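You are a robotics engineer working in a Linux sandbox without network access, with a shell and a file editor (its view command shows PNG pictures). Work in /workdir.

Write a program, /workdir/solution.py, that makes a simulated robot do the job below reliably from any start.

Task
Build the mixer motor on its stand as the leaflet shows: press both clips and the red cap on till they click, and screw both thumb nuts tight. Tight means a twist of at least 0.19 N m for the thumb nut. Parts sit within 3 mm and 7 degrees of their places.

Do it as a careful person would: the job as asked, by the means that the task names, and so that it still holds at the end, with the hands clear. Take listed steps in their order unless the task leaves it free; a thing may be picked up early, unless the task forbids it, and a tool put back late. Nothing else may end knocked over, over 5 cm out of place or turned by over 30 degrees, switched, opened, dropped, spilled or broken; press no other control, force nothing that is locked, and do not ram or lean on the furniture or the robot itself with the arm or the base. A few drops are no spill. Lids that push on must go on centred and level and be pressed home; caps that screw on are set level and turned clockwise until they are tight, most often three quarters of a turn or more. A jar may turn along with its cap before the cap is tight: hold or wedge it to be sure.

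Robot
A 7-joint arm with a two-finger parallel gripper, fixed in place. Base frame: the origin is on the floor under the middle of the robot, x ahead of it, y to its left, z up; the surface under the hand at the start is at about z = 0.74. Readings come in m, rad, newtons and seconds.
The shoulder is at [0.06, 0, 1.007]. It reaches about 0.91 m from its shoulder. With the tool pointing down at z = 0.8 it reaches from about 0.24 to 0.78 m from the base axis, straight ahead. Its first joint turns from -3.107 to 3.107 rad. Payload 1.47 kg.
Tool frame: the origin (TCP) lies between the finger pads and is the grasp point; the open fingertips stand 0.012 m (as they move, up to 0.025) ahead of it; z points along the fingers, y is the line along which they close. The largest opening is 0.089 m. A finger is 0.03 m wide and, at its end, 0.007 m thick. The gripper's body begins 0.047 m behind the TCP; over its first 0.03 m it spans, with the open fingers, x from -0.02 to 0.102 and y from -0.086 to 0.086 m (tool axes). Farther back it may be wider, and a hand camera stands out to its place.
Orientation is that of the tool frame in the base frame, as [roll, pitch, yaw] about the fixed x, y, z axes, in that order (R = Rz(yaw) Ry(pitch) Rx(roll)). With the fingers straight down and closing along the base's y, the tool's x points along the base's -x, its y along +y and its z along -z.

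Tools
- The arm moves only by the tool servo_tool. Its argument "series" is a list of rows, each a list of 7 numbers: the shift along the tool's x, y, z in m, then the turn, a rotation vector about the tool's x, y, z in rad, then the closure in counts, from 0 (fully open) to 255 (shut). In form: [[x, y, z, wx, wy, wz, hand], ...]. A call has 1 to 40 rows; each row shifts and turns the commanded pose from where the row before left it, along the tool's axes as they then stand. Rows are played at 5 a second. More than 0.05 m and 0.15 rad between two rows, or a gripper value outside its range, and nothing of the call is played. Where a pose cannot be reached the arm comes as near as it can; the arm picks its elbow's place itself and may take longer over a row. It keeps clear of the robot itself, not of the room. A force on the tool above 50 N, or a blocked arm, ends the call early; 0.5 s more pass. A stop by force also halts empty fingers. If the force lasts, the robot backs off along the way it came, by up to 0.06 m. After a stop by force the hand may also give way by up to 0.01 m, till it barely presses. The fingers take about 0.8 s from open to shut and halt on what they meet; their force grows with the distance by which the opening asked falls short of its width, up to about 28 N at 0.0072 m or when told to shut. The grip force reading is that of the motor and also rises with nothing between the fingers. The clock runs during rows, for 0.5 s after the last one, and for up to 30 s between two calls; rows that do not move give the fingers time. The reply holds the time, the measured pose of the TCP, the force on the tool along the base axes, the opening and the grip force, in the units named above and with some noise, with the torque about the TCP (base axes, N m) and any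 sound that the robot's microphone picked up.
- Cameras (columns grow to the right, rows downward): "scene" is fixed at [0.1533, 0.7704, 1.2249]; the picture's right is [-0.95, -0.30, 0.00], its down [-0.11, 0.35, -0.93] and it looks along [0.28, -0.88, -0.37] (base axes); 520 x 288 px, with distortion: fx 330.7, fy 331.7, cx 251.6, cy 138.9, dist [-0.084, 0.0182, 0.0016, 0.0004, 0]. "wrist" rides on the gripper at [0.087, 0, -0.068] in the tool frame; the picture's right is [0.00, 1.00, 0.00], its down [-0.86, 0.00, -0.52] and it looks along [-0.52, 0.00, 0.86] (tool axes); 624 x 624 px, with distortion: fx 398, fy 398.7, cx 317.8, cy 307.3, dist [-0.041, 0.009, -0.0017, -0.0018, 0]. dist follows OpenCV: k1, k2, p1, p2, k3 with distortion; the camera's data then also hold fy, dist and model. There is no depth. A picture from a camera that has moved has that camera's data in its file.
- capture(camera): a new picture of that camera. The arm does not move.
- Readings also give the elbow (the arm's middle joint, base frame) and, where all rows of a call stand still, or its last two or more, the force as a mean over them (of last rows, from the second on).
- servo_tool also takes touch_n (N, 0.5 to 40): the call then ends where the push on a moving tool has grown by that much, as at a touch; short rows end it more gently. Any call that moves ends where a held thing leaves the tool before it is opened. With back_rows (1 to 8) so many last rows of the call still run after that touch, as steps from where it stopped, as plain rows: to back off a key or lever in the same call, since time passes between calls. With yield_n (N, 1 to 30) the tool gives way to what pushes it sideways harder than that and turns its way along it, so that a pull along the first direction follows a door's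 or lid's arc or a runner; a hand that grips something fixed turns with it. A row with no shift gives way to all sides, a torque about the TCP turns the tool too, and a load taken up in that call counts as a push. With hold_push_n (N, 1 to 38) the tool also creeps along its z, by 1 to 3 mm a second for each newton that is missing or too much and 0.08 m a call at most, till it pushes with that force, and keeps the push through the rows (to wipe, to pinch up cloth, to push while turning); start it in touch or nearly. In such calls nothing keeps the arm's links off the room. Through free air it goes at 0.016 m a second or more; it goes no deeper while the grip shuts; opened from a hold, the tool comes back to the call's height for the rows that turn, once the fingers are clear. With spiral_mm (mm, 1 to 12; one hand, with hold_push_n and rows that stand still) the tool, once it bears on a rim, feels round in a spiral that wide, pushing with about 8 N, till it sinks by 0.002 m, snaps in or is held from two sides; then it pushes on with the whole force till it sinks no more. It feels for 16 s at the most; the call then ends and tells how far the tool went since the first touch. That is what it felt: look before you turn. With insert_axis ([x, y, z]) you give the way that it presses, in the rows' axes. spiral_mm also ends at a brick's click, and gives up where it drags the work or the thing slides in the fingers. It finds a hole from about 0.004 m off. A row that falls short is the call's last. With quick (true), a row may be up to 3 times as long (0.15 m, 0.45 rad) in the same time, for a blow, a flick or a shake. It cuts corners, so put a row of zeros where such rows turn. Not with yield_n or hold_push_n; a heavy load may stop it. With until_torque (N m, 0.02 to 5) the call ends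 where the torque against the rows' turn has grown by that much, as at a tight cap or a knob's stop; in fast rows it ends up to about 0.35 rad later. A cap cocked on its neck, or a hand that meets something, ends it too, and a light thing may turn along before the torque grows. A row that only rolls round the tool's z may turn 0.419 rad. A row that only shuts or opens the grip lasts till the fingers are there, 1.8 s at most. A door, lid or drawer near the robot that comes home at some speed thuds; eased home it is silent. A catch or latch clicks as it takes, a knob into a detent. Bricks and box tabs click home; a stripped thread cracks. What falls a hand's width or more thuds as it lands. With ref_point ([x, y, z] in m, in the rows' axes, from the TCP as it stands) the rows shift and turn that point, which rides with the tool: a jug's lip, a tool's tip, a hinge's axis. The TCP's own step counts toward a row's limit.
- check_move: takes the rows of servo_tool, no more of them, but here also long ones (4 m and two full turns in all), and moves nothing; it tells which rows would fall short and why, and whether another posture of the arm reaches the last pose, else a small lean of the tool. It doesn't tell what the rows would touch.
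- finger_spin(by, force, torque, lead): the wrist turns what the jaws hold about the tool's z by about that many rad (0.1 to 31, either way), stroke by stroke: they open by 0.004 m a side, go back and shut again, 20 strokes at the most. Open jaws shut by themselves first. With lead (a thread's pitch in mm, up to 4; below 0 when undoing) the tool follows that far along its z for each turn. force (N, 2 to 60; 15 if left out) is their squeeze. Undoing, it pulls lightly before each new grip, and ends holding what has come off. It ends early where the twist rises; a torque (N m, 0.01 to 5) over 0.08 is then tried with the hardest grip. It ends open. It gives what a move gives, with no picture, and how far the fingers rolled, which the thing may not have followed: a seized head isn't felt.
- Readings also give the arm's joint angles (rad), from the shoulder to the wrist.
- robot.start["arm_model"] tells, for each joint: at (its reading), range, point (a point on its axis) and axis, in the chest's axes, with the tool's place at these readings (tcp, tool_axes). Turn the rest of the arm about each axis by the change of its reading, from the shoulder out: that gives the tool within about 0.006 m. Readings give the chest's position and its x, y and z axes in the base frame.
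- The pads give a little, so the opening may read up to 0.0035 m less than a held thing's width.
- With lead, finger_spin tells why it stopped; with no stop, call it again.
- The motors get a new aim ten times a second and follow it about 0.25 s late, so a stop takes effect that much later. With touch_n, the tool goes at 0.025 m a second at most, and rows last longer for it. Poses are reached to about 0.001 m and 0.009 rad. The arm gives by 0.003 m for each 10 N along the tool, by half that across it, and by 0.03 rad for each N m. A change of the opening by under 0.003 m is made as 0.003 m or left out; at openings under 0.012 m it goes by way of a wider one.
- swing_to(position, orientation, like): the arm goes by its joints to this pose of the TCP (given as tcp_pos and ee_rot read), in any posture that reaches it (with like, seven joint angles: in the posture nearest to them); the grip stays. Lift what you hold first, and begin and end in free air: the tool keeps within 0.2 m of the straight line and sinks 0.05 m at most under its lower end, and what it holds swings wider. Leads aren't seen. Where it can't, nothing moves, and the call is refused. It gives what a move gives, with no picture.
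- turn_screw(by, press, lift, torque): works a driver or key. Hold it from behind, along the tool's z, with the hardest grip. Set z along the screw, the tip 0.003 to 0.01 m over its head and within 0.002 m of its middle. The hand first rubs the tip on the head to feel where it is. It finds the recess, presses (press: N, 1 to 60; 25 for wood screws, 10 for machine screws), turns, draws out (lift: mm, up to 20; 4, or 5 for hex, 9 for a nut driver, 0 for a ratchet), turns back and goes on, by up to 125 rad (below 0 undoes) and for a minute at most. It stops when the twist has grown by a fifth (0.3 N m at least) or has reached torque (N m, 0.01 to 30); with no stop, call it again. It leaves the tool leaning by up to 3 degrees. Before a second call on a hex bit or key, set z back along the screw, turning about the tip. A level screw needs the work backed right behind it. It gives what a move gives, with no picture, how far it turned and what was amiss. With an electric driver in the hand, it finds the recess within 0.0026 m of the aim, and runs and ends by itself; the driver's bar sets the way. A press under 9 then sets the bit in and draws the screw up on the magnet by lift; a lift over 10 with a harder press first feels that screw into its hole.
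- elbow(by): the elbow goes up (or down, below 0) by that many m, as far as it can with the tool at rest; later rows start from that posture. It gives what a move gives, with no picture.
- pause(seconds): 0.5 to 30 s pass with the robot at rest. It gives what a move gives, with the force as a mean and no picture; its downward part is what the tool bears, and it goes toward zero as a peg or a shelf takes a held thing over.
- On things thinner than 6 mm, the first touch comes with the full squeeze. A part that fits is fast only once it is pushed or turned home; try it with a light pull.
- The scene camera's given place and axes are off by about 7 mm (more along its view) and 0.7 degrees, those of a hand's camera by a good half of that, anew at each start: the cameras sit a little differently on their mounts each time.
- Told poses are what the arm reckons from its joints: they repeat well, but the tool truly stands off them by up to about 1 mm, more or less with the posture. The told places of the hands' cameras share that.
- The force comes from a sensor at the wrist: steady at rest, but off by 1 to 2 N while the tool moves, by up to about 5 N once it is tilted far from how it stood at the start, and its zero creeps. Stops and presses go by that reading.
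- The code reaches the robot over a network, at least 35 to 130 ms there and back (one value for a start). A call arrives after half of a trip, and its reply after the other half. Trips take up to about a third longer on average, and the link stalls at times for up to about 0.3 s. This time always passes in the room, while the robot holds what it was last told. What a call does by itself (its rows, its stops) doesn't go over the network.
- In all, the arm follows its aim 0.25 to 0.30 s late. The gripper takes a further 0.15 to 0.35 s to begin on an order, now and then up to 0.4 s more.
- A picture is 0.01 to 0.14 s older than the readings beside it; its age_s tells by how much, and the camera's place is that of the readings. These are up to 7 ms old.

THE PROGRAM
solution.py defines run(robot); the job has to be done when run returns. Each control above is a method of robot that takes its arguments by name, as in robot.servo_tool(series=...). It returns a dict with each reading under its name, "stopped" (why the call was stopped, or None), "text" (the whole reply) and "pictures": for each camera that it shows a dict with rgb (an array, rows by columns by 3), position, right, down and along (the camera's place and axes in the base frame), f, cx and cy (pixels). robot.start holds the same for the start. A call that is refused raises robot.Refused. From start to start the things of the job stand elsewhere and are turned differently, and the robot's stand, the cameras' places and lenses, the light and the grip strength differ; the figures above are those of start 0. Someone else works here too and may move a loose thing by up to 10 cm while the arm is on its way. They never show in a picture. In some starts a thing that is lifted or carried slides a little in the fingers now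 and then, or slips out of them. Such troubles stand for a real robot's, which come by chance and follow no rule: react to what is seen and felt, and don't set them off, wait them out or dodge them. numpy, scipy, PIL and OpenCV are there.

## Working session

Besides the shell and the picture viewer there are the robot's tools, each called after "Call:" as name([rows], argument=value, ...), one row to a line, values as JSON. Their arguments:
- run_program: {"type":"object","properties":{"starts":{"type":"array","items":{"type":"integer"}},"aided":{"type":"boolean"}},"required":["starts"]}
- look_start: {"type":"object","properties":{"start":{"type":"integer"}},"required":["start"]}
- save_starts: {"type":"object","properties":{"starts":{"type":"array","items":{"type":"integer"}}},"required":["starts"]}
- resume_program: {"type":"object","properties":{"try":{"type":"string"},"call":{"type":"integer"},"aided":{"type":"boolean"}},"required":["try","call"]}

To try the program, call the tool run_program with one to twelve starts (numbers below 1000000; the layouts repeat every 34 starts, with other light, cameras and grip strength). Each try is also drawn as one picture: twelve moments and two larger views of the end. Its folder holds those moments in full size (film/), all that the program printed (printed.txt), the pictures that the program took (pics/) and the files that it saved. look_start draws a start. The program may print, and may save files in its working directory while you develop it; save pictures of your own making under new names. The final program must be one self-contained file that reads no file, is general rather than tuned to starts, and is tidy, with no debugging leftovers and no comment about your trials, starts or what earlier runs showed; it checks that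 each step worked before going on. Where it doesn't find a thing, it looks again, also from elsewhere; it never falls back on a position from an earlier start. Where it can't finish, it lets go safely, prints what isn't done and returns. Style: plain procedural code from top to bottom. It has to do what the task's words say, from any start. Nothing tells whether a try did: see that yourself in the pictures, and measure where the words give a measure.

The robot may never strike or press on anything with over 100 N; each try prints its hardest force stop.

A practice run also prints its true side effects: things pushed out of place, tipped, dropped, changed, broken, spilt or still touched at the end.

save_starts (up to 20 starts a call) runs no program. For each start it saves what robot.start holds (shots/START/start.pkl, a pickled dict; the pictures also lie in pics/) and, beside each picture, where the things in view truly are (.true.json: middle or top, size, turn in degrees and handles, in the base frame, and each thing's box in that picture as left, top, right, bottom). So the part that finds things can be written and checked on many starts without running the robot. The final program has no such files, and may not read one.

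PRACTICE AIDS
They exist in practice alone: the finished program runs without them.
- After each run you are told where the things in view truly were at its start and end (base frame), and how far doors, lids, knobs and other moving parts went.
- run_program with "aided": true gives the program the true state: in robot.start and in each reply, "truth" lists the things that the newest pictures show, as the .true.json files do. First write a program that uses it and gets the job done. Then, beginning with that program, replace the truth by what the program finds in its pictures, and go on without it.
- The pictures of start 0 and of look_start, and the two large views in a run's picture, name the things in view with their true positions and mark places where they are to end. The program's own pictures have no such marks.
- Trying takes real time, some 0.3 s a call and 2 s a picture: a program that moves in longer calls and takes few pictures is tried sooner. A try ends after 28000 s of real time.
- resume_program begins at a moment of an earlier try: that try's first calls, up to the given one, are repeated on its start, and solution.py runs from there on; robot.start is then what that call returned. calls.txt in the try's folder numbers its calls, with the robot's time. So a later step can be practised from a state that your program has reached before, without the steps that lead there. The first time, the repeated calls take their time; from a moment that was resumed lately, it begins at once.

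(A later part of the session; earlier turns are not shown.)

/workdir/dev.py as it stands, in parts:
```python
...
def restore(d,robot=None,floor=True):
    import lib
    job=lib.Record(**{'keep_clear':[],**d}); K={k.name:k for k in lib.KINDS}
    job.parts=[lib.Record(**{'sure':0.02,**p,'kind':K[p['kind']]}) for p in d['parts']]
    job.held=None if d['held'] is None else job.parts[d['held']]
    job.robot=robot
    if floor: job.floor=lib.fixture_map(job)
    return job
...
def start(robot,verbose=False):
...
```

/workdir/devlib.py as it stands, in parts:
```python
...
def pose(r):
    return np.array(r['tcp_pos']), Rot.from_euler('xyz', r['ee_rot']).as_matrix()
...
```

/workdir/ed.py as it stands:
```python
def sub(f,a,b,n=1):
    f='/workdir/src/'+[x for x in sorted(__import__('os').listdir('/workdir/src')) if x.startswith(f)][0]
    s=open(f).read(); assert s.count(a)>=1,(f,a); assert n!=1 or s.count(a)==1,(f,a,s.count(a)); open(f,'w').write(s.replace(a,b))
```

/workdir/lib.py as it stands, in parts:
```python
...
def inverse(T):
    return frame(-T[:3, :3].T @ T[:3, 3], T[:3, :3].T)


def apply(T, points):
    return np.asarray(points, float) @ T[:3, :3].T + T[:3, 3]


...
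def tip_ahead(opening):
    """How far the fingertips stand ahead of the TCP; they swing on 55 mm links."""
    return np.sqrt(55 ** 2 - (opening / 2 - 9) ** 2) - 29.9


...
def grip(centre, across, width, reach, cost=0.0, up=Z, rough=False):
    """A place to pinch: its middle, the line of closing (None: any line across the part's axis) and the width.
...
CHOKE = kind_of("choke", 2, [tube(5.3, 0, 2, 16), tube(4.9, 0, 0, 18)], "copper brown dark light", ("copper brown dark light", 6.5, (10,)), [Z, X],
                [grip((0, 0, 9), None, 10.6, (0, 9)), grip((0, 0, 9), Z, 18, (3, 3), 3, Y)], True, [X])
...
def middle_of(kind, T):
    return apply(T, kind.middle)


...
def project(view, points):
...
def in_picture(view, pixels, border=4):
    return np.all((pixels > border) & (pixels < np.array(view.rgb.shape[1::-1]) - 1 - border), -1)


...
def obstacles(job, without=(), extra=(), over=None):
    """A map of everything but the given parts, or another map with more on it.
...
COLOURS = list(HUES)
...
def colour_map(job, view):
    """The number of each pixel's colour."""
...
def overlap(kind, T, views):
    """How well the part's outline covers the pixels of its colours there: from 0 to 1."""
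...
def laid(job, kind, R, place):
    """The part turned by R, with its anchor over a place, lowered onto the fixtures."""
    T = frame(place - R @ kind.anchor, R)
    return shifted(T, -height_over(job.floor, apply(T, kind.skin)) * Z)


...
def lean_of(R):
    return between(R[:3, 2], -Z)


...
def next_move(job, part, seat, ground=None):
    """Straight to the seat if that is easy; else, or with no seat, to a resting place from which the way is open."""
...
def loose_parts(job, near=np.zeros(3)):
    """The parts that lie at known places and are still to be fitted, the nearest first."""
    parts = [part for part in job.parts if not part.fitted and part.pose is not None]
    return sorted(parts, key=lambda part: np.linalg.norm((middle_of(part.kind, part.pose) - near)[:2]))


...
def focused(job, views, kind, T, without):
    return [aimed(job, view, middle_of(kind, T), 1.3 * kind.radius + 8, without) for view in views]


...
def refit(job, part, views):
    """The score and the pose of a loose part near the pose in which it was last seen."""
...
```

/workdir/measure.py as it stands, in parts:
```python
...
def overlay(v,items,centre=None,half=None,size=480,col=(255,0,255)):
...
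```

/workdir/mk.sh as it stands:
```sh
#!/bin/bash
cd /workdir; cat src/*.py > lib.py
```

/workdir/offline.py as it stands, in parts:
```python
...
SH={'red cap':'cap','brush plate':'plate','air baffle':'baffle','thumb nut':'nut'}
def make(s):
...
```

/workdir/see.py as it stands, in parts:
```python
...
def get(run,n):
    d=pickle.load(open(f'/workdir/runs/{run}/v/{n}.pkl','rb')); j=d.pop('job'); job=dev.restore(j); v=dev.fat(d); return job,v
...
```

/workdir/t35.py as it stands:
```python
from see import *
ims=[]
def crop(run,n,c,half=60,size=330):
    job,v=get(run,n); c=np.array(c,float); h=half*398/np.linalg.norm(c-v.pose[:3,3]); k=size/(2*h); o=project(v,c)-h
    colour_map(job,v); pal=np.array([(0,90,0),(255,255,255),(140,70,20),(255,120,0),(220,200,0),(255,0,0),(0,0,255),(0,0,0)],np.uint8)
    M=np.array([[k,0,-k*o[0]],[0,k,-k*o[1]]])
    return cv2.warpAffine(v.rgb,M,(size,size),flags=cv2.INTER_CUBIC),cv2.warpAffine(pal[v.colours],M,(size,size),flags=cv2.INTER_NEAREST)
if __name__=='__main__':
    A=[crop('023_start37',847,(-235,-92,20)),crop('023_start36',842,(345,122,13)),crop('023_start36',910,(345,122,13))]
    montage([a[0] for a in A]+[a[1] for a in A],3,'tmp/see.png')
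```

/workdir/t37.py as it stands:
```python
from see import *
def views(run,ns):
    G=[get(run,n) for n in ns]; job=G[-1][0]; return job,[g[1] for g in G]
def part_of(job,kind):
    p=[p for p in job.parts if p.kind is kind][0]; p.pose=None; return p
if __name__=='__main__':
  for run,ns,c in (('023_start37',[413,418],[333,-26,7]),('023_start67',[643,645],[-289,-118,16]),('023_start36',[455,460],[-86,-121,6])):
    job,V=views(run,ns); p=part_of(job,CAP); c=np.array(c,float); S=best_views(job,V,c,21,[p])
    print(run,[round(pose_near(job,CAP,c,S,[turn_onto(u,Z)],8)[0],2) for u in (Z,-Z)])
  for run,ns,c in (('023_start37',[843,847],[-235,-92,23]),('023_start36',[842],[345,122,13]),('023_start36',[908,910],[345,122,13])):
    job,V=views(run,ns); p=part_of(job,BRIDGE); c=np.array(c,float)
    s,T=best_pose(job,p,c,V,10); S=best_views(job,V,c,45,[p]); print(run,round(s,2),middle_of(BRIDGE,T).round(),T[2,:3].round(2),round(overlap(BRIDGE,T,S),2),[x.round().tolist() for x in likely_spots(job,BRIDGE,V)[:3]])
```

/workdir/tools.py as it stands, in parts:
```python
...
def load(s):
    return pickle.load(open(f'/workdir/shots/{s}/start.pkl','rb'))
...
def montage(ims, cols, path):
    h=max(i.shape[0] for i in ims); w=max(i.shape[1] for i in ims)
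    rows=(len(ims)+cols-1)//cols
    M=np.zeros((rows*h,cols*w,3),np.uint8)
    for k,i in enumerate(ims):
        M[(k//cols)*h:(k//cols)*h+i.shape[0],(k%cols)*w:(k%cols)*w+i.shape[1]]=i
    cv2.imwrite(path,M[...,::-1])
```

```bash
cd /workdir && cat src/30_vision.py
```

```text
# ---------------------------------------------------------------- cameras and edge fitting

def make_view(picture):
    """A picture with its told camera pose and a copy prepared for finding edges."""
    axes = np.array([picture["right"], picture["down"], picture["along"]], float).T
    rgb = np.ascontiguousarray(picture["rgb"][..., :3], np.uint8)
    told = frame(np.array(picture["position"]) * 1000, Rotation.from_matrix(axes).as_matrix())
    return Record(rgb=rgb, told=told, pose=told, dist=np.array(picture.get("dist", [0] * 5), float),
                  focal=np.array([picture["f"], picture.get("fy", picture["f"])], float),
                  centre=np.array([picture["cx"], picture["cy"]], float),
                  tone=cv2.GaussianBlur(np.sqrt(rgb.astype(np.float32) + 12) * 20, (0, 0), 0.7), blockers=[], colours=None, fields={})


def project(view, points):
    C = (np.asarray(points, float) - view.pose[:3, 3]) @ view.pose[:3, :3]
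    depth = np.maximum(C[..., 2], 1)
    x, y = np.clip(C[..., 0] / depth, -2, 2), np.clip(C[..., 1] / depth, -2, 2)
    k1, k2, p1, p2, k3 = view.dist
    r = x * x + y * y
    grow = 1 + r * (k1 + r * (k2 + r * k3))
    bent = [x * grow + 2 * p1 * x * y + p2 * (r + 2 * x * x), y * grow + p1 * (r + 2 * y * y) + 2 * p2 * x * y]
    return np.stack(bent, -1) * view.focal + view.centre


def on_level(view, pixels, z):
    """Where the sight lines through pixels meet the level z."""
    K = np.array([[view.focal[0], 0, view.centre[0]], [0, view.focal[1], view.centre[1]], [0, 0, 1]])
    flat = cv2.undistortPoints(np.array(pixels, float).reshape(-1, 1, 2), K, view.dist)[:, 0]
    rays = np.c_[flat, np.ones(len(flat))] @ view.pose[:3, :3].T
    eye = view.pose[:3, 3]
    return eye + rays * ((z - eye[2]) / np.minimum(rays[:, 2], -1e-3))[:, None]


def in_picture(view, pixels, border=4):
    return np.all((pixels > border) & (pixels < np.array(view.rgb.shape[1::-1]) - 1 - border), -1)


def sample(image, pixels):
    flat = np.asarray(pixels, np.float32).reshape(-1, 2)
    padded = np.resize(flat, (-(-len(flat) // 1000) or 1, 1000, 2))
    values = cv2.remap(image, padded, None, cv2.INTER_LINEAR, borderMode=cv2.BORDER_REPLICATE)
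    return values.reshape((-1,) + image.shape[2:])[:len(flat)].reshape(pixels.shape[:-1] + image.shape[2:])


def unblocked(view, points):
    """Tells which points are in the picture and not behind the fingers or another known thing."""
    free = in_picture(view, project(view, points))
    for solids, T in view.blockers:
        back = inverse(T)
        free &= ~hidden(solids, apply(back, points), apply(back, view.pose[:3, 3]))
    return free


def seen_edges(model, T, view):
    """The model's edge points that the view shows, in the model's axes, with the edges' directions."""
    eye = apply(inverse(T), view.pose[:3, 3])
    sides = flanks(model.edged, eye, model.step)
    P, W = np.vstack([model.points, sides]), np.vstack([model.ways, np.tile(Z, (len(sides), 1))])
    keep = ~hidden(model.solids, P, eye) & (np.linalg.norm(np.cross(W, unit(eye - P)), axis=1) > 0.2)
    P, W = P[keep], W[keep]
    keep = unblocked(view, apply(T, P))
    return P[keep], W[keep]


def edge_pixels(view, T, P, W):
    pixels = project(view, apply(T, P))
    along = unit(project(view, apply(T, P + 0.2 * W)) - pixels)
    return pixels, along[:, ::-1] * [1, -1]


def nearest_edges(view, pixels, normals, reach):
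    """Offset, along each normal, of the clearest edge near a pixel, and how sure that edge is."""
    steps = np.arange(-reach - 1, reach + 1.01, 0.5)
    line = pixels[:, None] + normals[:, None] * steps[:, None]
    along = (normals[:, ::-1] * [1, -1])[:, None]
    profile = (sample(view.tone, line) + sample(view.tone, line + along) + sample(view.tone, line - along)) / 3
    slope = np.sqrt(((profile[:, 2:] - profile[:, :-2]) ** 2).mean(-1))
    left, middle, right, steps = slope[:, :-2], slope[:, 1:-1], slope[:, 2:], steps[2:-2]
    sure = middle ** 2 / (middle ** 2 + 5.0 ** 2) * ((middle >= left) & (middle > right))
    best = np.argmax(sure * middle ** 0.3 * np.exp(-0.8 * (steps / reach) ** 2), 1)
    rows = np.arange(len(best))
    a, b, c = left[rows, best], middle[rows, best], right[rows, best]
    return steps[best] + 0.25 * np.clip((a - c) / np.minimum(a - 2 * b + c, -1e-6), -1, 1), sure[rows, best]


def nudged(T, step):
    """T moved by a shift (mm) and a turn (degrees) about its own origin, both in base axes."""
    return frame(T[:3, 3] + step[:3], cv2.Rodrigues(np.radians(step[3:]))[0] @ T[:3, :3])


def edge_equations(view, T, P, W, reach):
    """How each edge pixel moves with the pose, how far it has to move, and its weight."""
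    pixels, normals = edge_pixels(view, T, P, W)
    offset, sure = nearest_edges(view, pixels, normals, reach)
    world = apply(T, P)
    by_shift = np.stack([((project(view, world + 0.1 * e) - pixels) * normals).sum(1) * 10 for e in np.eye(3)], 1)
    by_turn = np.radians(np.cross(world - T[:3, 3], by_shift))
    return np.c_[by_shift, by_turn], offset, sure


def fit(model, T, views, slack, reaches=(5, 4, 3, 2, 2), axes=None, pivot=(0, 0, 0)):
    """Moves the pose T till the model's edges lie on the pictures' edges.

    slack is the doubt in T: three shifts and three turns about the pivot, along `axes` if these are given.
    Returns the pose and the share of the edge points that found an edge.
    """
    both = np.kron(np.eye(2), np.eye(3) if axes is None else axes)
    prior = both @ np.diag(3 / np.maximum(np.array(slack, float), 1e-3) ** 2) @ both.T
    moved, match, edges = np.zeros(6), 0.0, []
    for turn, reach in enumerate(reaches):
        if turn % 2 == 0:
            edges = [(view, *seen_edges(model, T, view)) for view in views]
        found = [edge_equations(view, T @ frame(pivot), P - pivot, W, reach) for view, P, W in edges if len(P)]
        if not found:
            return T, 0.0
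        J, offset, sure = (np.concatenate(column) for column in zip(*found))
        step = np.zeros(6)
        for width in (0.6, 0.4, 0.3):
            weight = sure / (1 + ((offset - J @ step) / (width * reach)) ** 2) ** 2
            step = np.linalg.solve(J.T * weight @ J + prior, J.T * weight @ offset - prior @ moved)
        T, moved = nudged(T @ frame(pivot), step) @ inverse(frame(pivot)), moved + step
        match = np.sum(sure * np.exp(-0.5 * ((offset - J @ step) / 0.8) ** 2)) / (len(sure) + 5)
    return T, match


def edge_field(view, blur):
    """For each pixel, how clearly an edge runs there and (as a doubled angle) which way it faces."""
    if blur in view.fields:
        return view.fields[blur]
    gx, gy = (cv2.Sobel(view.tone, cv2.CV_32F, dx, 1 - dx, scale=0.125) for dx in (1, 0))
    xx, yy, xy = (gx * gx).mean(-1), (gy * gy).mean(-1), (gx * gy).mean(-1)
    field = cv2.GaussianBlur(np.dstack([xx - yy, 2 * xy]) / (xx + yy + 6.0 ** 2)[..., None], (0, 0), blur)
    return view.fields.setdefault(blur, field.view(np.complex64)[..., 0])


def sweep(model, poses, views, radius, spacing, blur=1.0, ways=(X, Y)):
    """Slides each pose along the given ways; gives its best place there, best first, as (score, pose)."""
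    line = np.arange(-radius, radius + spacing / 2, spacing)
    grid = np.array(list(itertools.product(line, repeat=len(ways)))) @ np.array(ways)
    grid = grid[np.linalg.norm(grid, axis=1) <= radius + 0.1]
    fields = [edge_field(view, blur) for view in views]
    found = []
    for T in poses:
        score, count = np.zeros(len(grid)), 20
        for view, field in zip(views, fields):
            P, W = seen_edges(model, T, view)
            if len(P) < 8:
                continue
            skip = len(P) // 120 + 1
            pixels, normals = edge_pixels(view, T, P[::skip], W[::skip])
            middle = apply(T, P.mean(0))
            at = np.rint(pixels + (project(view, middle + grid) - project(view, middle))[:, None]).astype(np.int32)
            values = field[at[..., 1].clip(0, field.shape[0] - 1), at[..., 0].clip(0, field.shape[1] - 1)]
            score += skip * (values @ (normals[:, 0] - 1j * normals[:, 1]).astype(np.complex64) ** 2).real
            count += len(P)
        found.append((score.max() / count, shifted(T, grid[score.argmax()])))
    return sorted(found, key=lambda pair: -pair[0])


def plan_view(view, image, low, high, z, cell):
    """The picture laid flat on the level z, and the place of each of its cells."""
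    x, y = np.meshgrid(np.arange(low[0], high[0], cell), np.arange(low[1], high[1], cell))
    places = np.dstack([x, y, z + 0 * x])
    pixels = project(view, places)
    return sample(image, pixels), places, in_picture(view, pixels)


def find_stand(view, shoulder):
    """Finds the stand by its bright disc, then by all of its edges."""
    x, y = np.meshgrid(np.arange(-42, 43, 2.0), np.arange(-42, 43, 2.0))
    r = np.hypot(x, y)
    disc, round_it = (r > 16) & (r < 30), (r > 34) & (r < 42)
    kernel = (disc / disc.sum() - round_it / round_it.sum()).astype(np.float32)
    below = view.pose[:2, 3]
    flat, places, valid = plan_view(view, view.tone.min(-1), below - 500, below + 500, 20, 2.0)
    glow = cv2.filter2D(flat, -1, kernel) * cv2.erode(valid.astype(np.uint8), np.ones((45, 45)))
    peaks = (glow == cv2.dilate(glow, np.ones((25, 25)))) & (glow > 10)
    best = (None, 0.0)
    for place in places[peaks][np.argsort(-glow[peaks])[:6]]:
        poses = [frame(place - 20 * Z, rot(Z, heading(place - shoulder) - 90 + yaw)) for yaw in range(-90, 90, 3)]
        T = sweep(STAND, poses, [view], 6, 1.5)[0][1]
        best = max(best, fit(STAND, T, [view], (5, 5, 2, 0, 0, 4), (3, 3, 2, 2)), key=lambda pair: pair[1])
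    return best
```

```bash
cd /workdir && sed -n 96,99p runs/024_start65/printed.txt | cut -c1-200; sed -n 114,117p runs/024_start65/printed.txt | cut -c1-200; ls runs/024_start65/v | sort -n | tr '\n' ' ' | cut -c1-600; cat > t39.py <<'E'
from t35 import *
c=(-214,193,9)
import sys
ns=[int(a) for a in sys.argv[1:]]
A=[crop('024_start65',n,c,30,260) for n in ns]
montage([a[0] for a in A]+[a[1] for a in A],len(ns),'tmp/see.png')
E
export OMP_NUM_THREADS=1; python t39.py 233 236 248 452
```

```text
[227 326s] PLAN choke 16.15 w 10.6 lean 45 45 lift 0.0 [ 154. -160.    0.]
[233 342s] refit 0.49 [0.77 0.  ] [-214.22  193.83    9.  ] 0.0 T[-0.9,-1.2,-0.5]
[236 344s] refit 0.38 [0.83 0.  ] [-214.19  193.96    8.95] 0.0 T[-0.9,-1.3,-0.5]
Trying again: the choke is no longer where it was.
[452 611s] PLAN choke 17.64 w 10.6 lean 50 50 lift 0.0 [ 154. -160.    0.]
[458 630s] refit 0.46 [0.88 0.  ] [-214.27  193.64    9.  ] 0.0 T[-0.8,-1.,-0.5]
[461 632s] refit 0.38 [0.94 0.  ] [-214.33  193.65    8.98] 0.0 T[-0.8,-1.,-0.5]
Trying again: the choke is no longer where it was.
3.pkl 5.pkl 7.pkl 9.pkl 11.pkl 15.pkl 17.pkl 19.pkl 21.pkl 23.pkl 25.pkl 29.pkl 31.pkl 40.pkl 49.pkl 51.pkl 61.pkl 64.pkl 69.pkl 71.pkl 75.pkl 77.pkl 86.pkl 90.pkl 95.pkl 97.pkl 100.pkl 103.pkl 110.pkl 112.pkl 118.pkl 120.pkl 124.pkl 127.pkl 135.pkl 139.pkl 146.pkl 149.pkl 152.pkl 157.pkl 164.pkl 166.pkl 173.pkl 175.pkl 178.pkl 181.pkl 188.pkl 191.pkl 198.pkl 200.pkl 204.pkl 207.pkl 216.pkl 219.pkl 225.pkl 227.pkl 233.pkl 236.pkl 244.pkl 248.pkl 252.pkl 254.pkl 256.pkl 258.pkl 260.pkl 262.pkl 264.pkl 266.pkl 270.pkl 272.pkl 276.pkl 278.pkl 280.pkl 282.pkl 286.pkl 290.pkl 295.pkl 297.pkl 299.pk
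```

View /workdir/tmp/see.png

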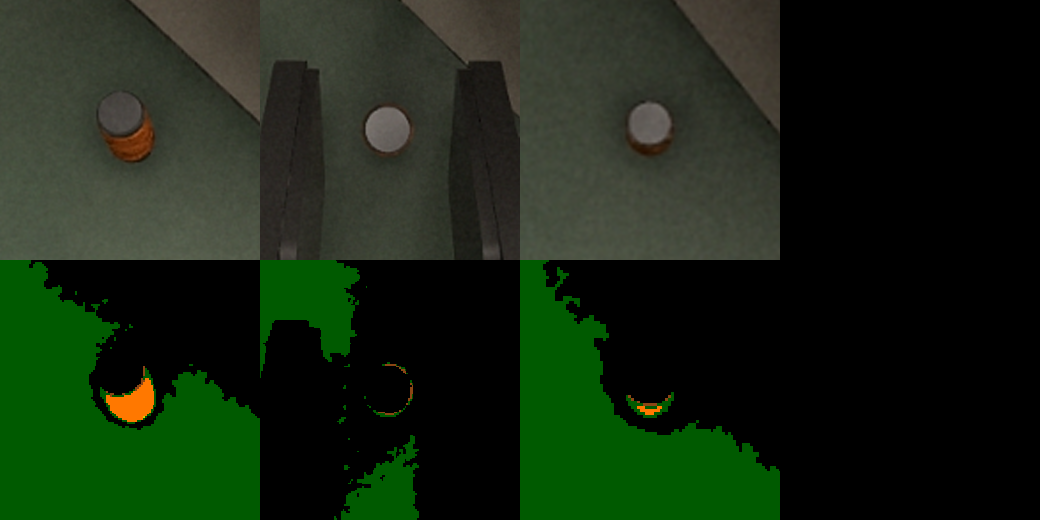

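```bash
cd /workdir && cat > t40.py <<'E'
from t35 import *
for n in (233,236,248,299):
    job,v=get('024_start65',n)
    level=np.log((cv2.GaussianBlur(v.rgb.astype(np.float32),(0,0),0.9)+10)/(job.mat+10).astype(np.float32))
    print(n,job.mat)
    for p in [(-214,193,18),(-214,180,0),(-205,200,0),(-222,205,0),(-240,180,0),(-260,160,0),(-300,160,0)]:
        u=project(v,np.array(p,float)).round().astype(int)
        if in_picture(v,u):
            l=level[u[1]-1:u[1]+2,u[0]-1:u[0]+2].mean((0,1)); print('  ',p,v.rgb[u[1],u[0]],round(l[1],2),round(l[0]-l[1],2),round(l[2]-l[1],2))
ims=[]
pal=np.array([(0,90,0),(255,255,255),(140,70,20),(255,120,0),(220,200,0),(255,0,0),(0,0,255),(0,0,0)],np.uint8)
for n in (233,248,17):
    job,v=get('024_start65',n) if n>25 else (job,dev.fat({k:x for k,x in pickle.load(open(f'runs/024_start65/v/{n}.pkl','rb')).items() if k!='job'}))
    ims.append((cv2.resize(v.rgb,(340,340)),cv2.resize(pal[colour_map(job,v)],(340,340),interpolation=cv2.INTER_NEAREST)))
montage([a[0] for a in ims]+[a[1] for a in ims],3,'tmp/see.png')
E
python t40.py
```

```text
233 [151. 165. 138.]
   (-214, 193, 18) [75 71 67] -0.77 0.13 0.12
   (-214, 180, 0) [71 82 65] -0.69 -0.01 -0.03
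   (-205, 200, 0) [55 57 46] -1.05 0.08 -0.01
   (-222, 205, 0) [60 68 54] -0.79 -0.02 -0.04
   (-240, 180, 0) [82 92 73] -0.54 -0.01 -0.03
   (-260, 160, 0) [87 95 77] -0.5 -0.0 -0.02
   (-300, 160, 0) [86 97 77] -0.49 -0.02 -0.03
236 [151. 165. 138.]
   (-214, 193, 18) [109 103  99] -0.46 0.13 0.13
   (-214, 180, 0) [51 54 43] -0.99 0.01 -0.03
   (-205, 200, 0) [47 51 41] -1.05 0.03 -0.01
   (-222, 205, 0) [54 58 47] -0.98 0.01 -0.02
   (-240, 180, 0) [56 60 49] -0.89 0.02 -0.02
   (-260, 160, 0) [65 73 58] -0.72 -0.02 -0.02
248 [151. 165. 138.]
   (-214, 193, 18) [97 94 89] -0.51 0.12 0.12
   (-214, 180, 0) [61 66 53] -0.84 0.02 -0.0
   (-205, 200, 0) [48 53 43] -1.05 0.02 -0.0
   (-222, 205, 0) [59 65 51] -0.84 0.0 -0.03
   (-240, 180, 0) [75 82 67] -0.64 0.01 -0.01
   (-260, 160, 0) [81 89 73] -0.55 0.0 -0.01
   (-300, 160, 0) [82 94 75] -0.53 -0.02 -0.02
299 [151. 165. 138.]
```

View /workdir/tmp/see.png

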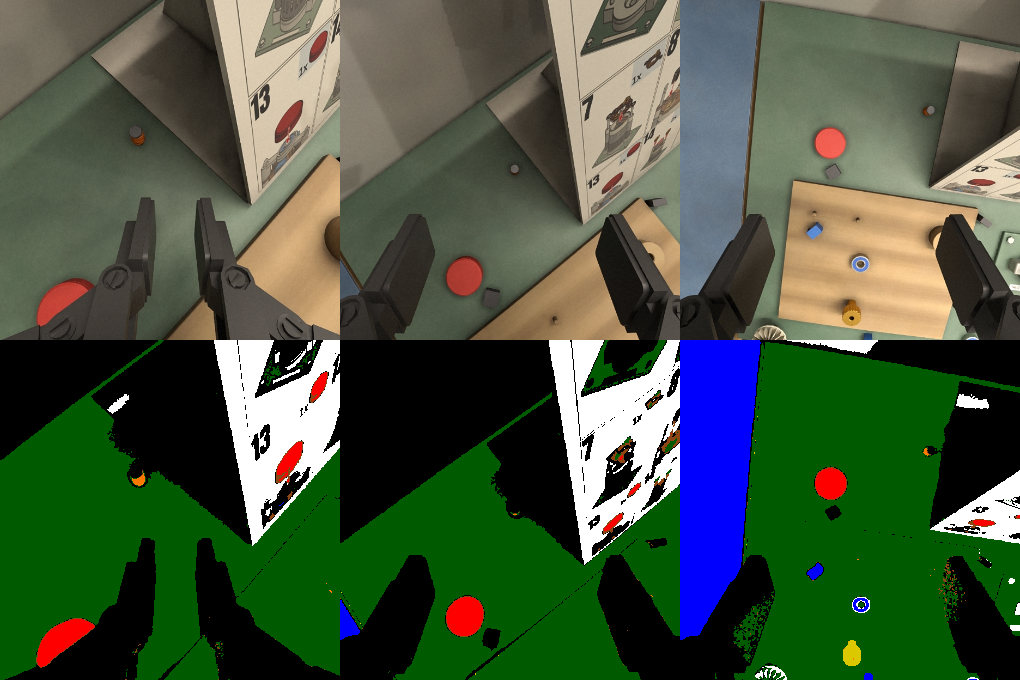

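```bash
cd /workdir && python - <<'E'
from ed import sub
sub('45','''        black = (view.colours == COLOURS.index("ground")) & (level[..., 1] < -0.9) & (red < 0.2)
''','''        shade = cv2.morphologyEx(np.ascontiguousarray(level[..., 1]), cv2.MORPH_CLOSE, np.ones((91, 91)))
        black = (view.colours == COLOURS.index("ground")) & (level[..., 1] < np.minimum(shade - 0.4, -0.9)) & (red < 0.2)
''')
sub('45','0.25 * (kind is CHOKE), 1)','0.4 * (kind is CHOKE), 1)')
E
./mk.sh; cat > t41.py <<'E'
from t37 import *
job,V=views('024_start65',[233,236])
p=min((p for p in job.parts if p.kind is CHOKE and not p.fitted),key=lambda p:p.pose[0,3])
print(refit(job,p,V)[0],refit(job,p,V[1:])[0])
E
python t41.py; grep -n -A4 "PLAN choke" runs/024_start62/printed.txt | cut -c1-170 | head -40; grep "find choke" runs/024_start62/printed.txt | head -3
```

```text
0.634515569028928 0.344955467122858
75:[164 233s] PLAN choke 11.56 w 10.6 lean 20 20 lift 0.0 seat
76-[168 243s] refit 0.78 [1.18 0.  ] [-31.74  26.64  15.01] 0.0 T[-2.8,0.2,-0.8]
77-[174 249s] refit 0.72 [1.74 0.9 ] [-33.41  26.93  16.81] 0.9 T[-1.1,-0.1,-2.6]
78-   [177] servo_tool {'stopped in row 1': 'the held thing left the tool; the commanded pose is now the measured one'}
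79-[177 252s] grip 0.0 10.6 23.6 [ 0.6  0.  -0.1] [ 0.6  -0.2   0.17]
--
82:[190 267s] PLAN choke 2.12 w 10.6 lean 0 0 lift 0.0 seat
83-[195 280s] refit 0.71 [0.38 0.  ] [-355.11   -5.83   18.56] 0.0 T[-1.7,-0.7,-1.3]
84-[198 282s] refit 0.68 [0.37 0.  ] [-355.26   -5.66   18.56] 0.0 T[-1.6,-0.9,-1.3]
85-[201 286s] grip 10.8 10.6 28.0 [ 0.5  0.1 -0.3] [ 0.03 -0.24  0.08]
86-[208 292s] hold 0.56 0.0 [-0.5  -0.05 -0.16] [ 0.03 -0.02] T[-1.,-0.6,-1.7] tilt1
[21 29s] find choke [0.64 0.75] [[-33.0, 27.0, 15.0], [-355.0, -6.0, 19.0]]
[190 267s] find choke [0.7] [[-21.0, 33.0, 15.0]]
[225 324s] find choke [0.67] [[-21.0, 33.0, 15.0]]
```

```bash
cd /workdir && cat > t42.py <<'E'
from t37 import *
import dev
job,V=views('024_start62',[168,174])
p=min((p for p in job.parts if p.kind is CHOKE and not p.fitted),key=lambda p:abs(p.pose[0,3]))
print(middle_of(CHOKE,p.pose))
s,T=refit(job,p,V); print(s,middle_of(CHOKE,T))
S=focused(job,V,CHOKE,p.pose,[p])
F,m=fit(CHOKE.model,laid(job,CHOKE,np.eye(3),middle_of(CHOKE,T)),S,(2,2,.5,0,0,8),(3,2,2),pivot=CHOKE.middle); print('flat',middle_of(CHOKE,F),m,overlap(CHOKE,F,S))
print('free',fit(CHOKE.model,T,S,(.1,.1,.1,0,0,0),(2,))[1],overlap(CHOKE,T,S))
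for v in S: print('eye',v.pose[:3,3])
ims=[overlay(v,[(CHOKE.model,Q)],project(v,middle_of(CHOKE,T)),22*398/np.linalg.norm(T[:3,3]-v.pose[:3,3]),300) for Q in (T,F) for v in S]
montage(ims,4,'tmp/see.png')
n,d=pickle.load(open('runs/024_start62/cp_6.pkl','rb')); job=dev.restore(d)
p=min((p for p in job.parts if p.kind is CHOKE and not p.fitted),key=lambda p:abs(p.pose[0,3]))
m=next_move(job,p,SEATS[6]); print(m.cost,m.gap,m.room,'grip centre in tool',apply(inverse(m.pick),middle_of(CHOKE,p.pose))-tip_ahead(10.6)*Z, m.pick[:3,:3].round(2))
E
python t42.py
```

```text
[-31.73789978  26.63949389  15.00863766]
0.7178067706521293 [-33.40744298  26.92665116  16.81061545]
flat [-33.25465062  26.86607809  15.27267631] 0.4867857639645172 0.7755681818181818
free 0.690454284288085 0.81169757489301
eye [-176.81840531   59.8812112   152.79101093]
eye [-137.86292094   89.67695206  105.29169951]
11.559250661260535 3.0 0.4933949132670362 grip centre in tool [-7.49999990e+00  4.58802241e-08  3.99999996e+00] [[-0.81  0.5   0.3 ]
 [ 0.47  0.87 -0.17]
 [-0.34  0.   -0.94]]
```

View /workdir/tmp/see.png

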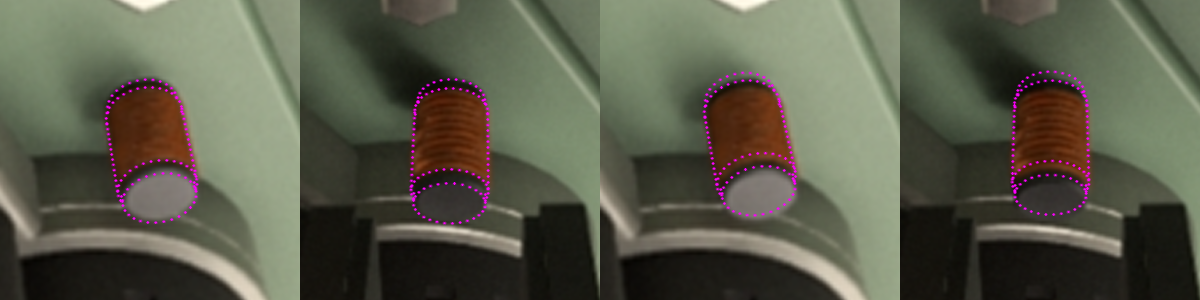

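```bash
cd /workdir && cat offline2.py; sed -n 1,60p offline.py
```

```text
"""whole planning with perfect perception, incl. pre-clear"""
from offline import *
import lib
def sim(job,V=False):
    out=[]; t0=time.process_time()
    def shift(job,p,m):
        done=m.goal.seat is not None
        if V or not done or m.cost>14: out.append(f'{SH.get(p.kind.name,p.kind.name)}'+('' if done else '>rest')+f'({m.cost:.0f} w{m.grip.width:.0f}{"R" if m.grip.rough else ""} L{lean_of(m.pick):.0f}>{lean_of(m.place):.0f}'+(f' t{tilt_of(p.kind,p.pose):.0f}>{tilt_of(p.kind,m.end):.0f}' if tilt_of(p.kind,p.pose)>5 else '')+')')
        p.pose=m.end; job.aim=m.place; p.fitted=done
    lib.shift_part=shift; job.lost_at=[]; job.keep_clear=[]; job.patience=9; lib.lose=lambda j,p,w: give_up(w)
    if not fitted_count(job):
        for _ in range(12):
            if clear_stand(job): break
        out.append('|')
    for n,seat in enumerate(SEATS):
        job.keep_clear=[]
        if fitted_count(job)>n: continue
        for _ in range(6):
            if fitted_count(job)==n and not missing(job,seat.kind):
                try: shift(job,*choose_move(job,seat))
                except RuntimeError as e: break
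        if fitted_count(job)==n:
            P=[p for p in job.parts if p.kind is seat.kind and not p.fitted and p.pose is not None]
            if P: p=P[0]; out.append(f'FAIL {p.kind.name} at {middle_of(p.kind,p.pose).round()} t{tilt_of(p.kind,p.pose):.0f}')
            else: p=Record(kind=seat.kind,moves=0,doubts=0); job.parts.append(p)
            p.pose=seat.pose; p.fitted=True
    return ' '.join(out)+f' [{time.process_time()-t0:.0f}s]'
def one(s):
    if s.isdigit(): job=make(int(s))
    else:
        import dev; job=dev.restore(pickle.load(open(s,'rb'))[1]); [setattr(p,'moves',0) for p in job.parts]
    return f'{s}: '+sim(job,V)
if __name__=='__main__':
    from multiprocessing import Pool
    for o in Pool(2).imap(one,[a for a in sys.argv[1:] if a!='-v'] or map(str,range(34))): print(o,flush=True)
from data import *
import time,sys,os
SH={'red cap':'cap','brush plate':'plate','air baffle':'baffle','thumb nut':'nut'}
def make(s):
    R=Record(start=load(s)); job=begin(R)
    if os.path.exists(f"tmp/found{s}.pkl") and s in (15,32):
        j,_=survey(s); job.from_base=j.from_base; job.board,job.leaflet,poses=pickle.load(open(f'tmp/found{s}.pkl','rb'))
        job.floor=fixture_map(job); job.parts=[Record(kind=k,pose=None,fitted=False,doubts=0,moves=0) for k in KINDS for _ in range(k.count)]
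        for p,T in zip(job.parts,poses): p.pose=T
    else:
        T=pickle.load(open('tmp/ST.pkl','rb'))[s]; T=T.copy(); T[2,3]=740; job.from_base=inverse(T); job.parts=[]
        K={SH.get(k.name,k.name):k for k in KINDS}
        for t in things(s,job):
            k=K[t.name]; R=rot(Z,t.yaw)@rot(Y,t.tilt if t.tilt>=85 else 0)
            job.parts.append(Record(kind=k,pose=laid(job,k,R,t.c),fitted=False,doubts=0,moves=0))
    note(job,R.start if hasattr(R,'start') else load(s)); job.aim=job.tool
    return job
def one(s):
    job=make(s); out=f'{s}: '; t0=time.process_time()
    for seat in SEATS:
        P=[p for p in job.parts if p.kind is seat.kind and not p.fitted and p.pose is not None]
        if not P:
            job.parts.append(Record(kind=seat.kind,pose=seat.pose,fitted=True)); continue
        p=P[0]; txt=''
        for n in range(4):
            t1=time.process_time(); m=next_move(job,p,seat); dt=time.process_time()-t1
            if not m: txt+=f'FAIL at {middle_of(p.kind,p.pose).round()} tilt{tilt_of(p.kind,p.pose):.0f} {dt:.0f}s'; break
            done=m.goal.seat is not None
            if V or not done or m.cost>10 or n: txt+=f'({m.cost:.0f} w{m.grip.width:.0f} L{lean_of(m.pick):.0f}>{lean_of(m.place):.0f} lift{m.lift:.0f}'+(f' t{tilt_of(p.kind,p.pose):.0f}>{tilt_of(p.kind,m.end):.0f}' if not done or tilt_of(p.kind,p.pose)>5 else '')+(f' {dt:.0f}s' if dt>3 else '')+')'
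            p.pose=m.goal.pose; job.aim=m.place
            if done: break
        p.pose=seat.pose; p.fitted=True
        if txt: out+=f' {SH.get(p.kind.name,p.kind.name)}{txt}'
    return out+f' [{time.process_time()-t0:.0f}s]'
V='-v' in sys.argv
if __name__=='__main__':
    from multiprocessing import Pool
    for o in Pool(2).imap(one,[int(a) for a in sys.argv[1:] if a!='-v'] or range(34)): print(o,flush=True)
```

```bash
cd /workdir && cat > t43.py <<'E'
from offline import *
def later(job,part):
    last = max(i for i, seat in enumerate(SEATS) if seat.kind is part.kind)
    done = [p for p in job.parts if p is part or all(seat.kind is not p.kind for seat in SEATS[last + 1:])]
    ground = obstacles(job, done, [(seat.kind.model.solids, seat.pose) for seat in SEATS[:last]])
    return next_move(job, part, SEATS[last], ground)
def bite(m,k):
    P=apply(inverse(m.pick)@m.start.pose,k.skin); return tip_ahead(m.grip.width)-P[np.abs(P[:,0])<15,2].min()
def f(m,k): return 'None' if not m else f'{m.cost:.0f} L{lean_of(m.pick):.0f} w{m.grip.width:.0f}{"R"*m.grip.rough} d{bite(m,k):.0f}'+('s' if m.goal.seat else '')
def one(s):
    job=make(s); o=f'{s}:'
    for p in loose_parts(job):
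        c=middle_of(p.kind,p.pose)
        if np.linalg.norm(c[:2])<170 and p.kind is not ARMATURE:
            m=later(job,p)
            if not m or m.cost>7: o+=f' {SH.get(p.kind.name,p.kind.name)}{c.round().astype(int).tolist()} later {f(m,p.kind)} now {f(next_move(job,p,None),p.kind)};'
    return o
from multiprocessing import Pool
for o in Pool(2).imap(one,range(34)): print(o,flush=True)
E
OMP_NUM_THREADS=1 timeout 560 python t43.py
```

```text
0: nut[115, 25, 14] later 16 L60 w12 d10 now 17 L60 w25 d19;
1: brush[119, -115, 4] later 16 L60 w17 d5 now 24 L25 w17 d4;
2:
3:
4: bearing[56, -42, 14] later 10 L20 w26 d6s now 4 L0 w26 d6;
5:
6:
7: bearing[-39, -43, 10] later 16 L30 w26 d6s now 8 L10 w26 d7; clip[-70, 73, 6] later 7 L0 w13 d12 now 7 L0 w13 d12;
8: bearing[57, 35, 14] later 11 L10 w26 d6s now 5 L10 w26 d8;
9: brush[-53, -11, 14] later 14 L20 w8 d5s now 11 L25 w17 d3;
10:
11: brush[-89, 23, 4] later 8 L10 w16 d7 now 8 L10 w16 d7;
12: brush[27, -65, 4] later 16 L60 w17 d5 now 29 L25 w16 d4; clip[-80, 32, 7] later 19 L55 w18 d5 now 17 L30 w18 d5;
13: brush[-31, 60, 8] later 18 L50 w8 d5 now 4 L0 w17 d9;
14:
15:
16: bearing[52, -30, 14] later 14 L10 w26 d6s now 6 L10 w26 d8; bearing[-26, -77, 4] later 7 L0 w26 d6s now 3 L0 w26 d7; brush[-82, -2, 4] later 19 L55 w16 d6 now 19 L55 w16 d6; clip[-69, 59, 6] later 10 L0 w18 d6s now 7 L0 w18 d6;
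17:
18: nut[-66, -93, 14] later 15 L60 w12 d10 now 18 L35 w12 d9;
19: brush[2, 43, 14] later None now 8 L0 w8 d8; choke[-104, -35, 5] later 10 L10 w18 d8 now 10 L10 w18 d8;
20:
21: nut[-123, 5, 27] later 23 L45 w25 d15 now 23 L45 w25 d15; clip[-105, -131, 16] later 12 L50 w13 d11 now 14 L55 w13 d11;
22: bearing[22, -40, 10] later 14 L20 w26 d8 now 6 L0 w26 d7; brush[-44, 25, 14] later 7 L20 w8 d5s now 4 L10 w8 d6;
23: brush[-84, 63, 8] later 9 L20 w8 d5s now 4 L10 w17 d14;
24:
25: nut[-9, 46, 20] later None now 1 L0 w25 d11; bearing[64, -6, 10] later 15 L30 w26 d6s now 6 L10 w26 d7; clip[-64, -14, 12] later 12 L10 w18 d5s now 4 L10 w13 d10; clip[-58, -74, 6] later 8 L25 w18 d6s now 4 L0 w13 d12;
26: nut[-105, 80, 23] later 15 L50 w12 d11 now 16 L60 w12 d10;
27:
28: choke[-27, 31, 15] later 13 L20 w11 d5s now 6 L10 w11 d8;
29: nut[33, 85, 21] later 19 L12 w12 d7 now 14 L10 w25 d16;
30: bearing[61, 60, 4] later None now 6 L10 w26 d5;
31:
32: clip[-36, -65, 7] later 12 L60 w18 d10s now 16 L55 w18 d6;
33:
```

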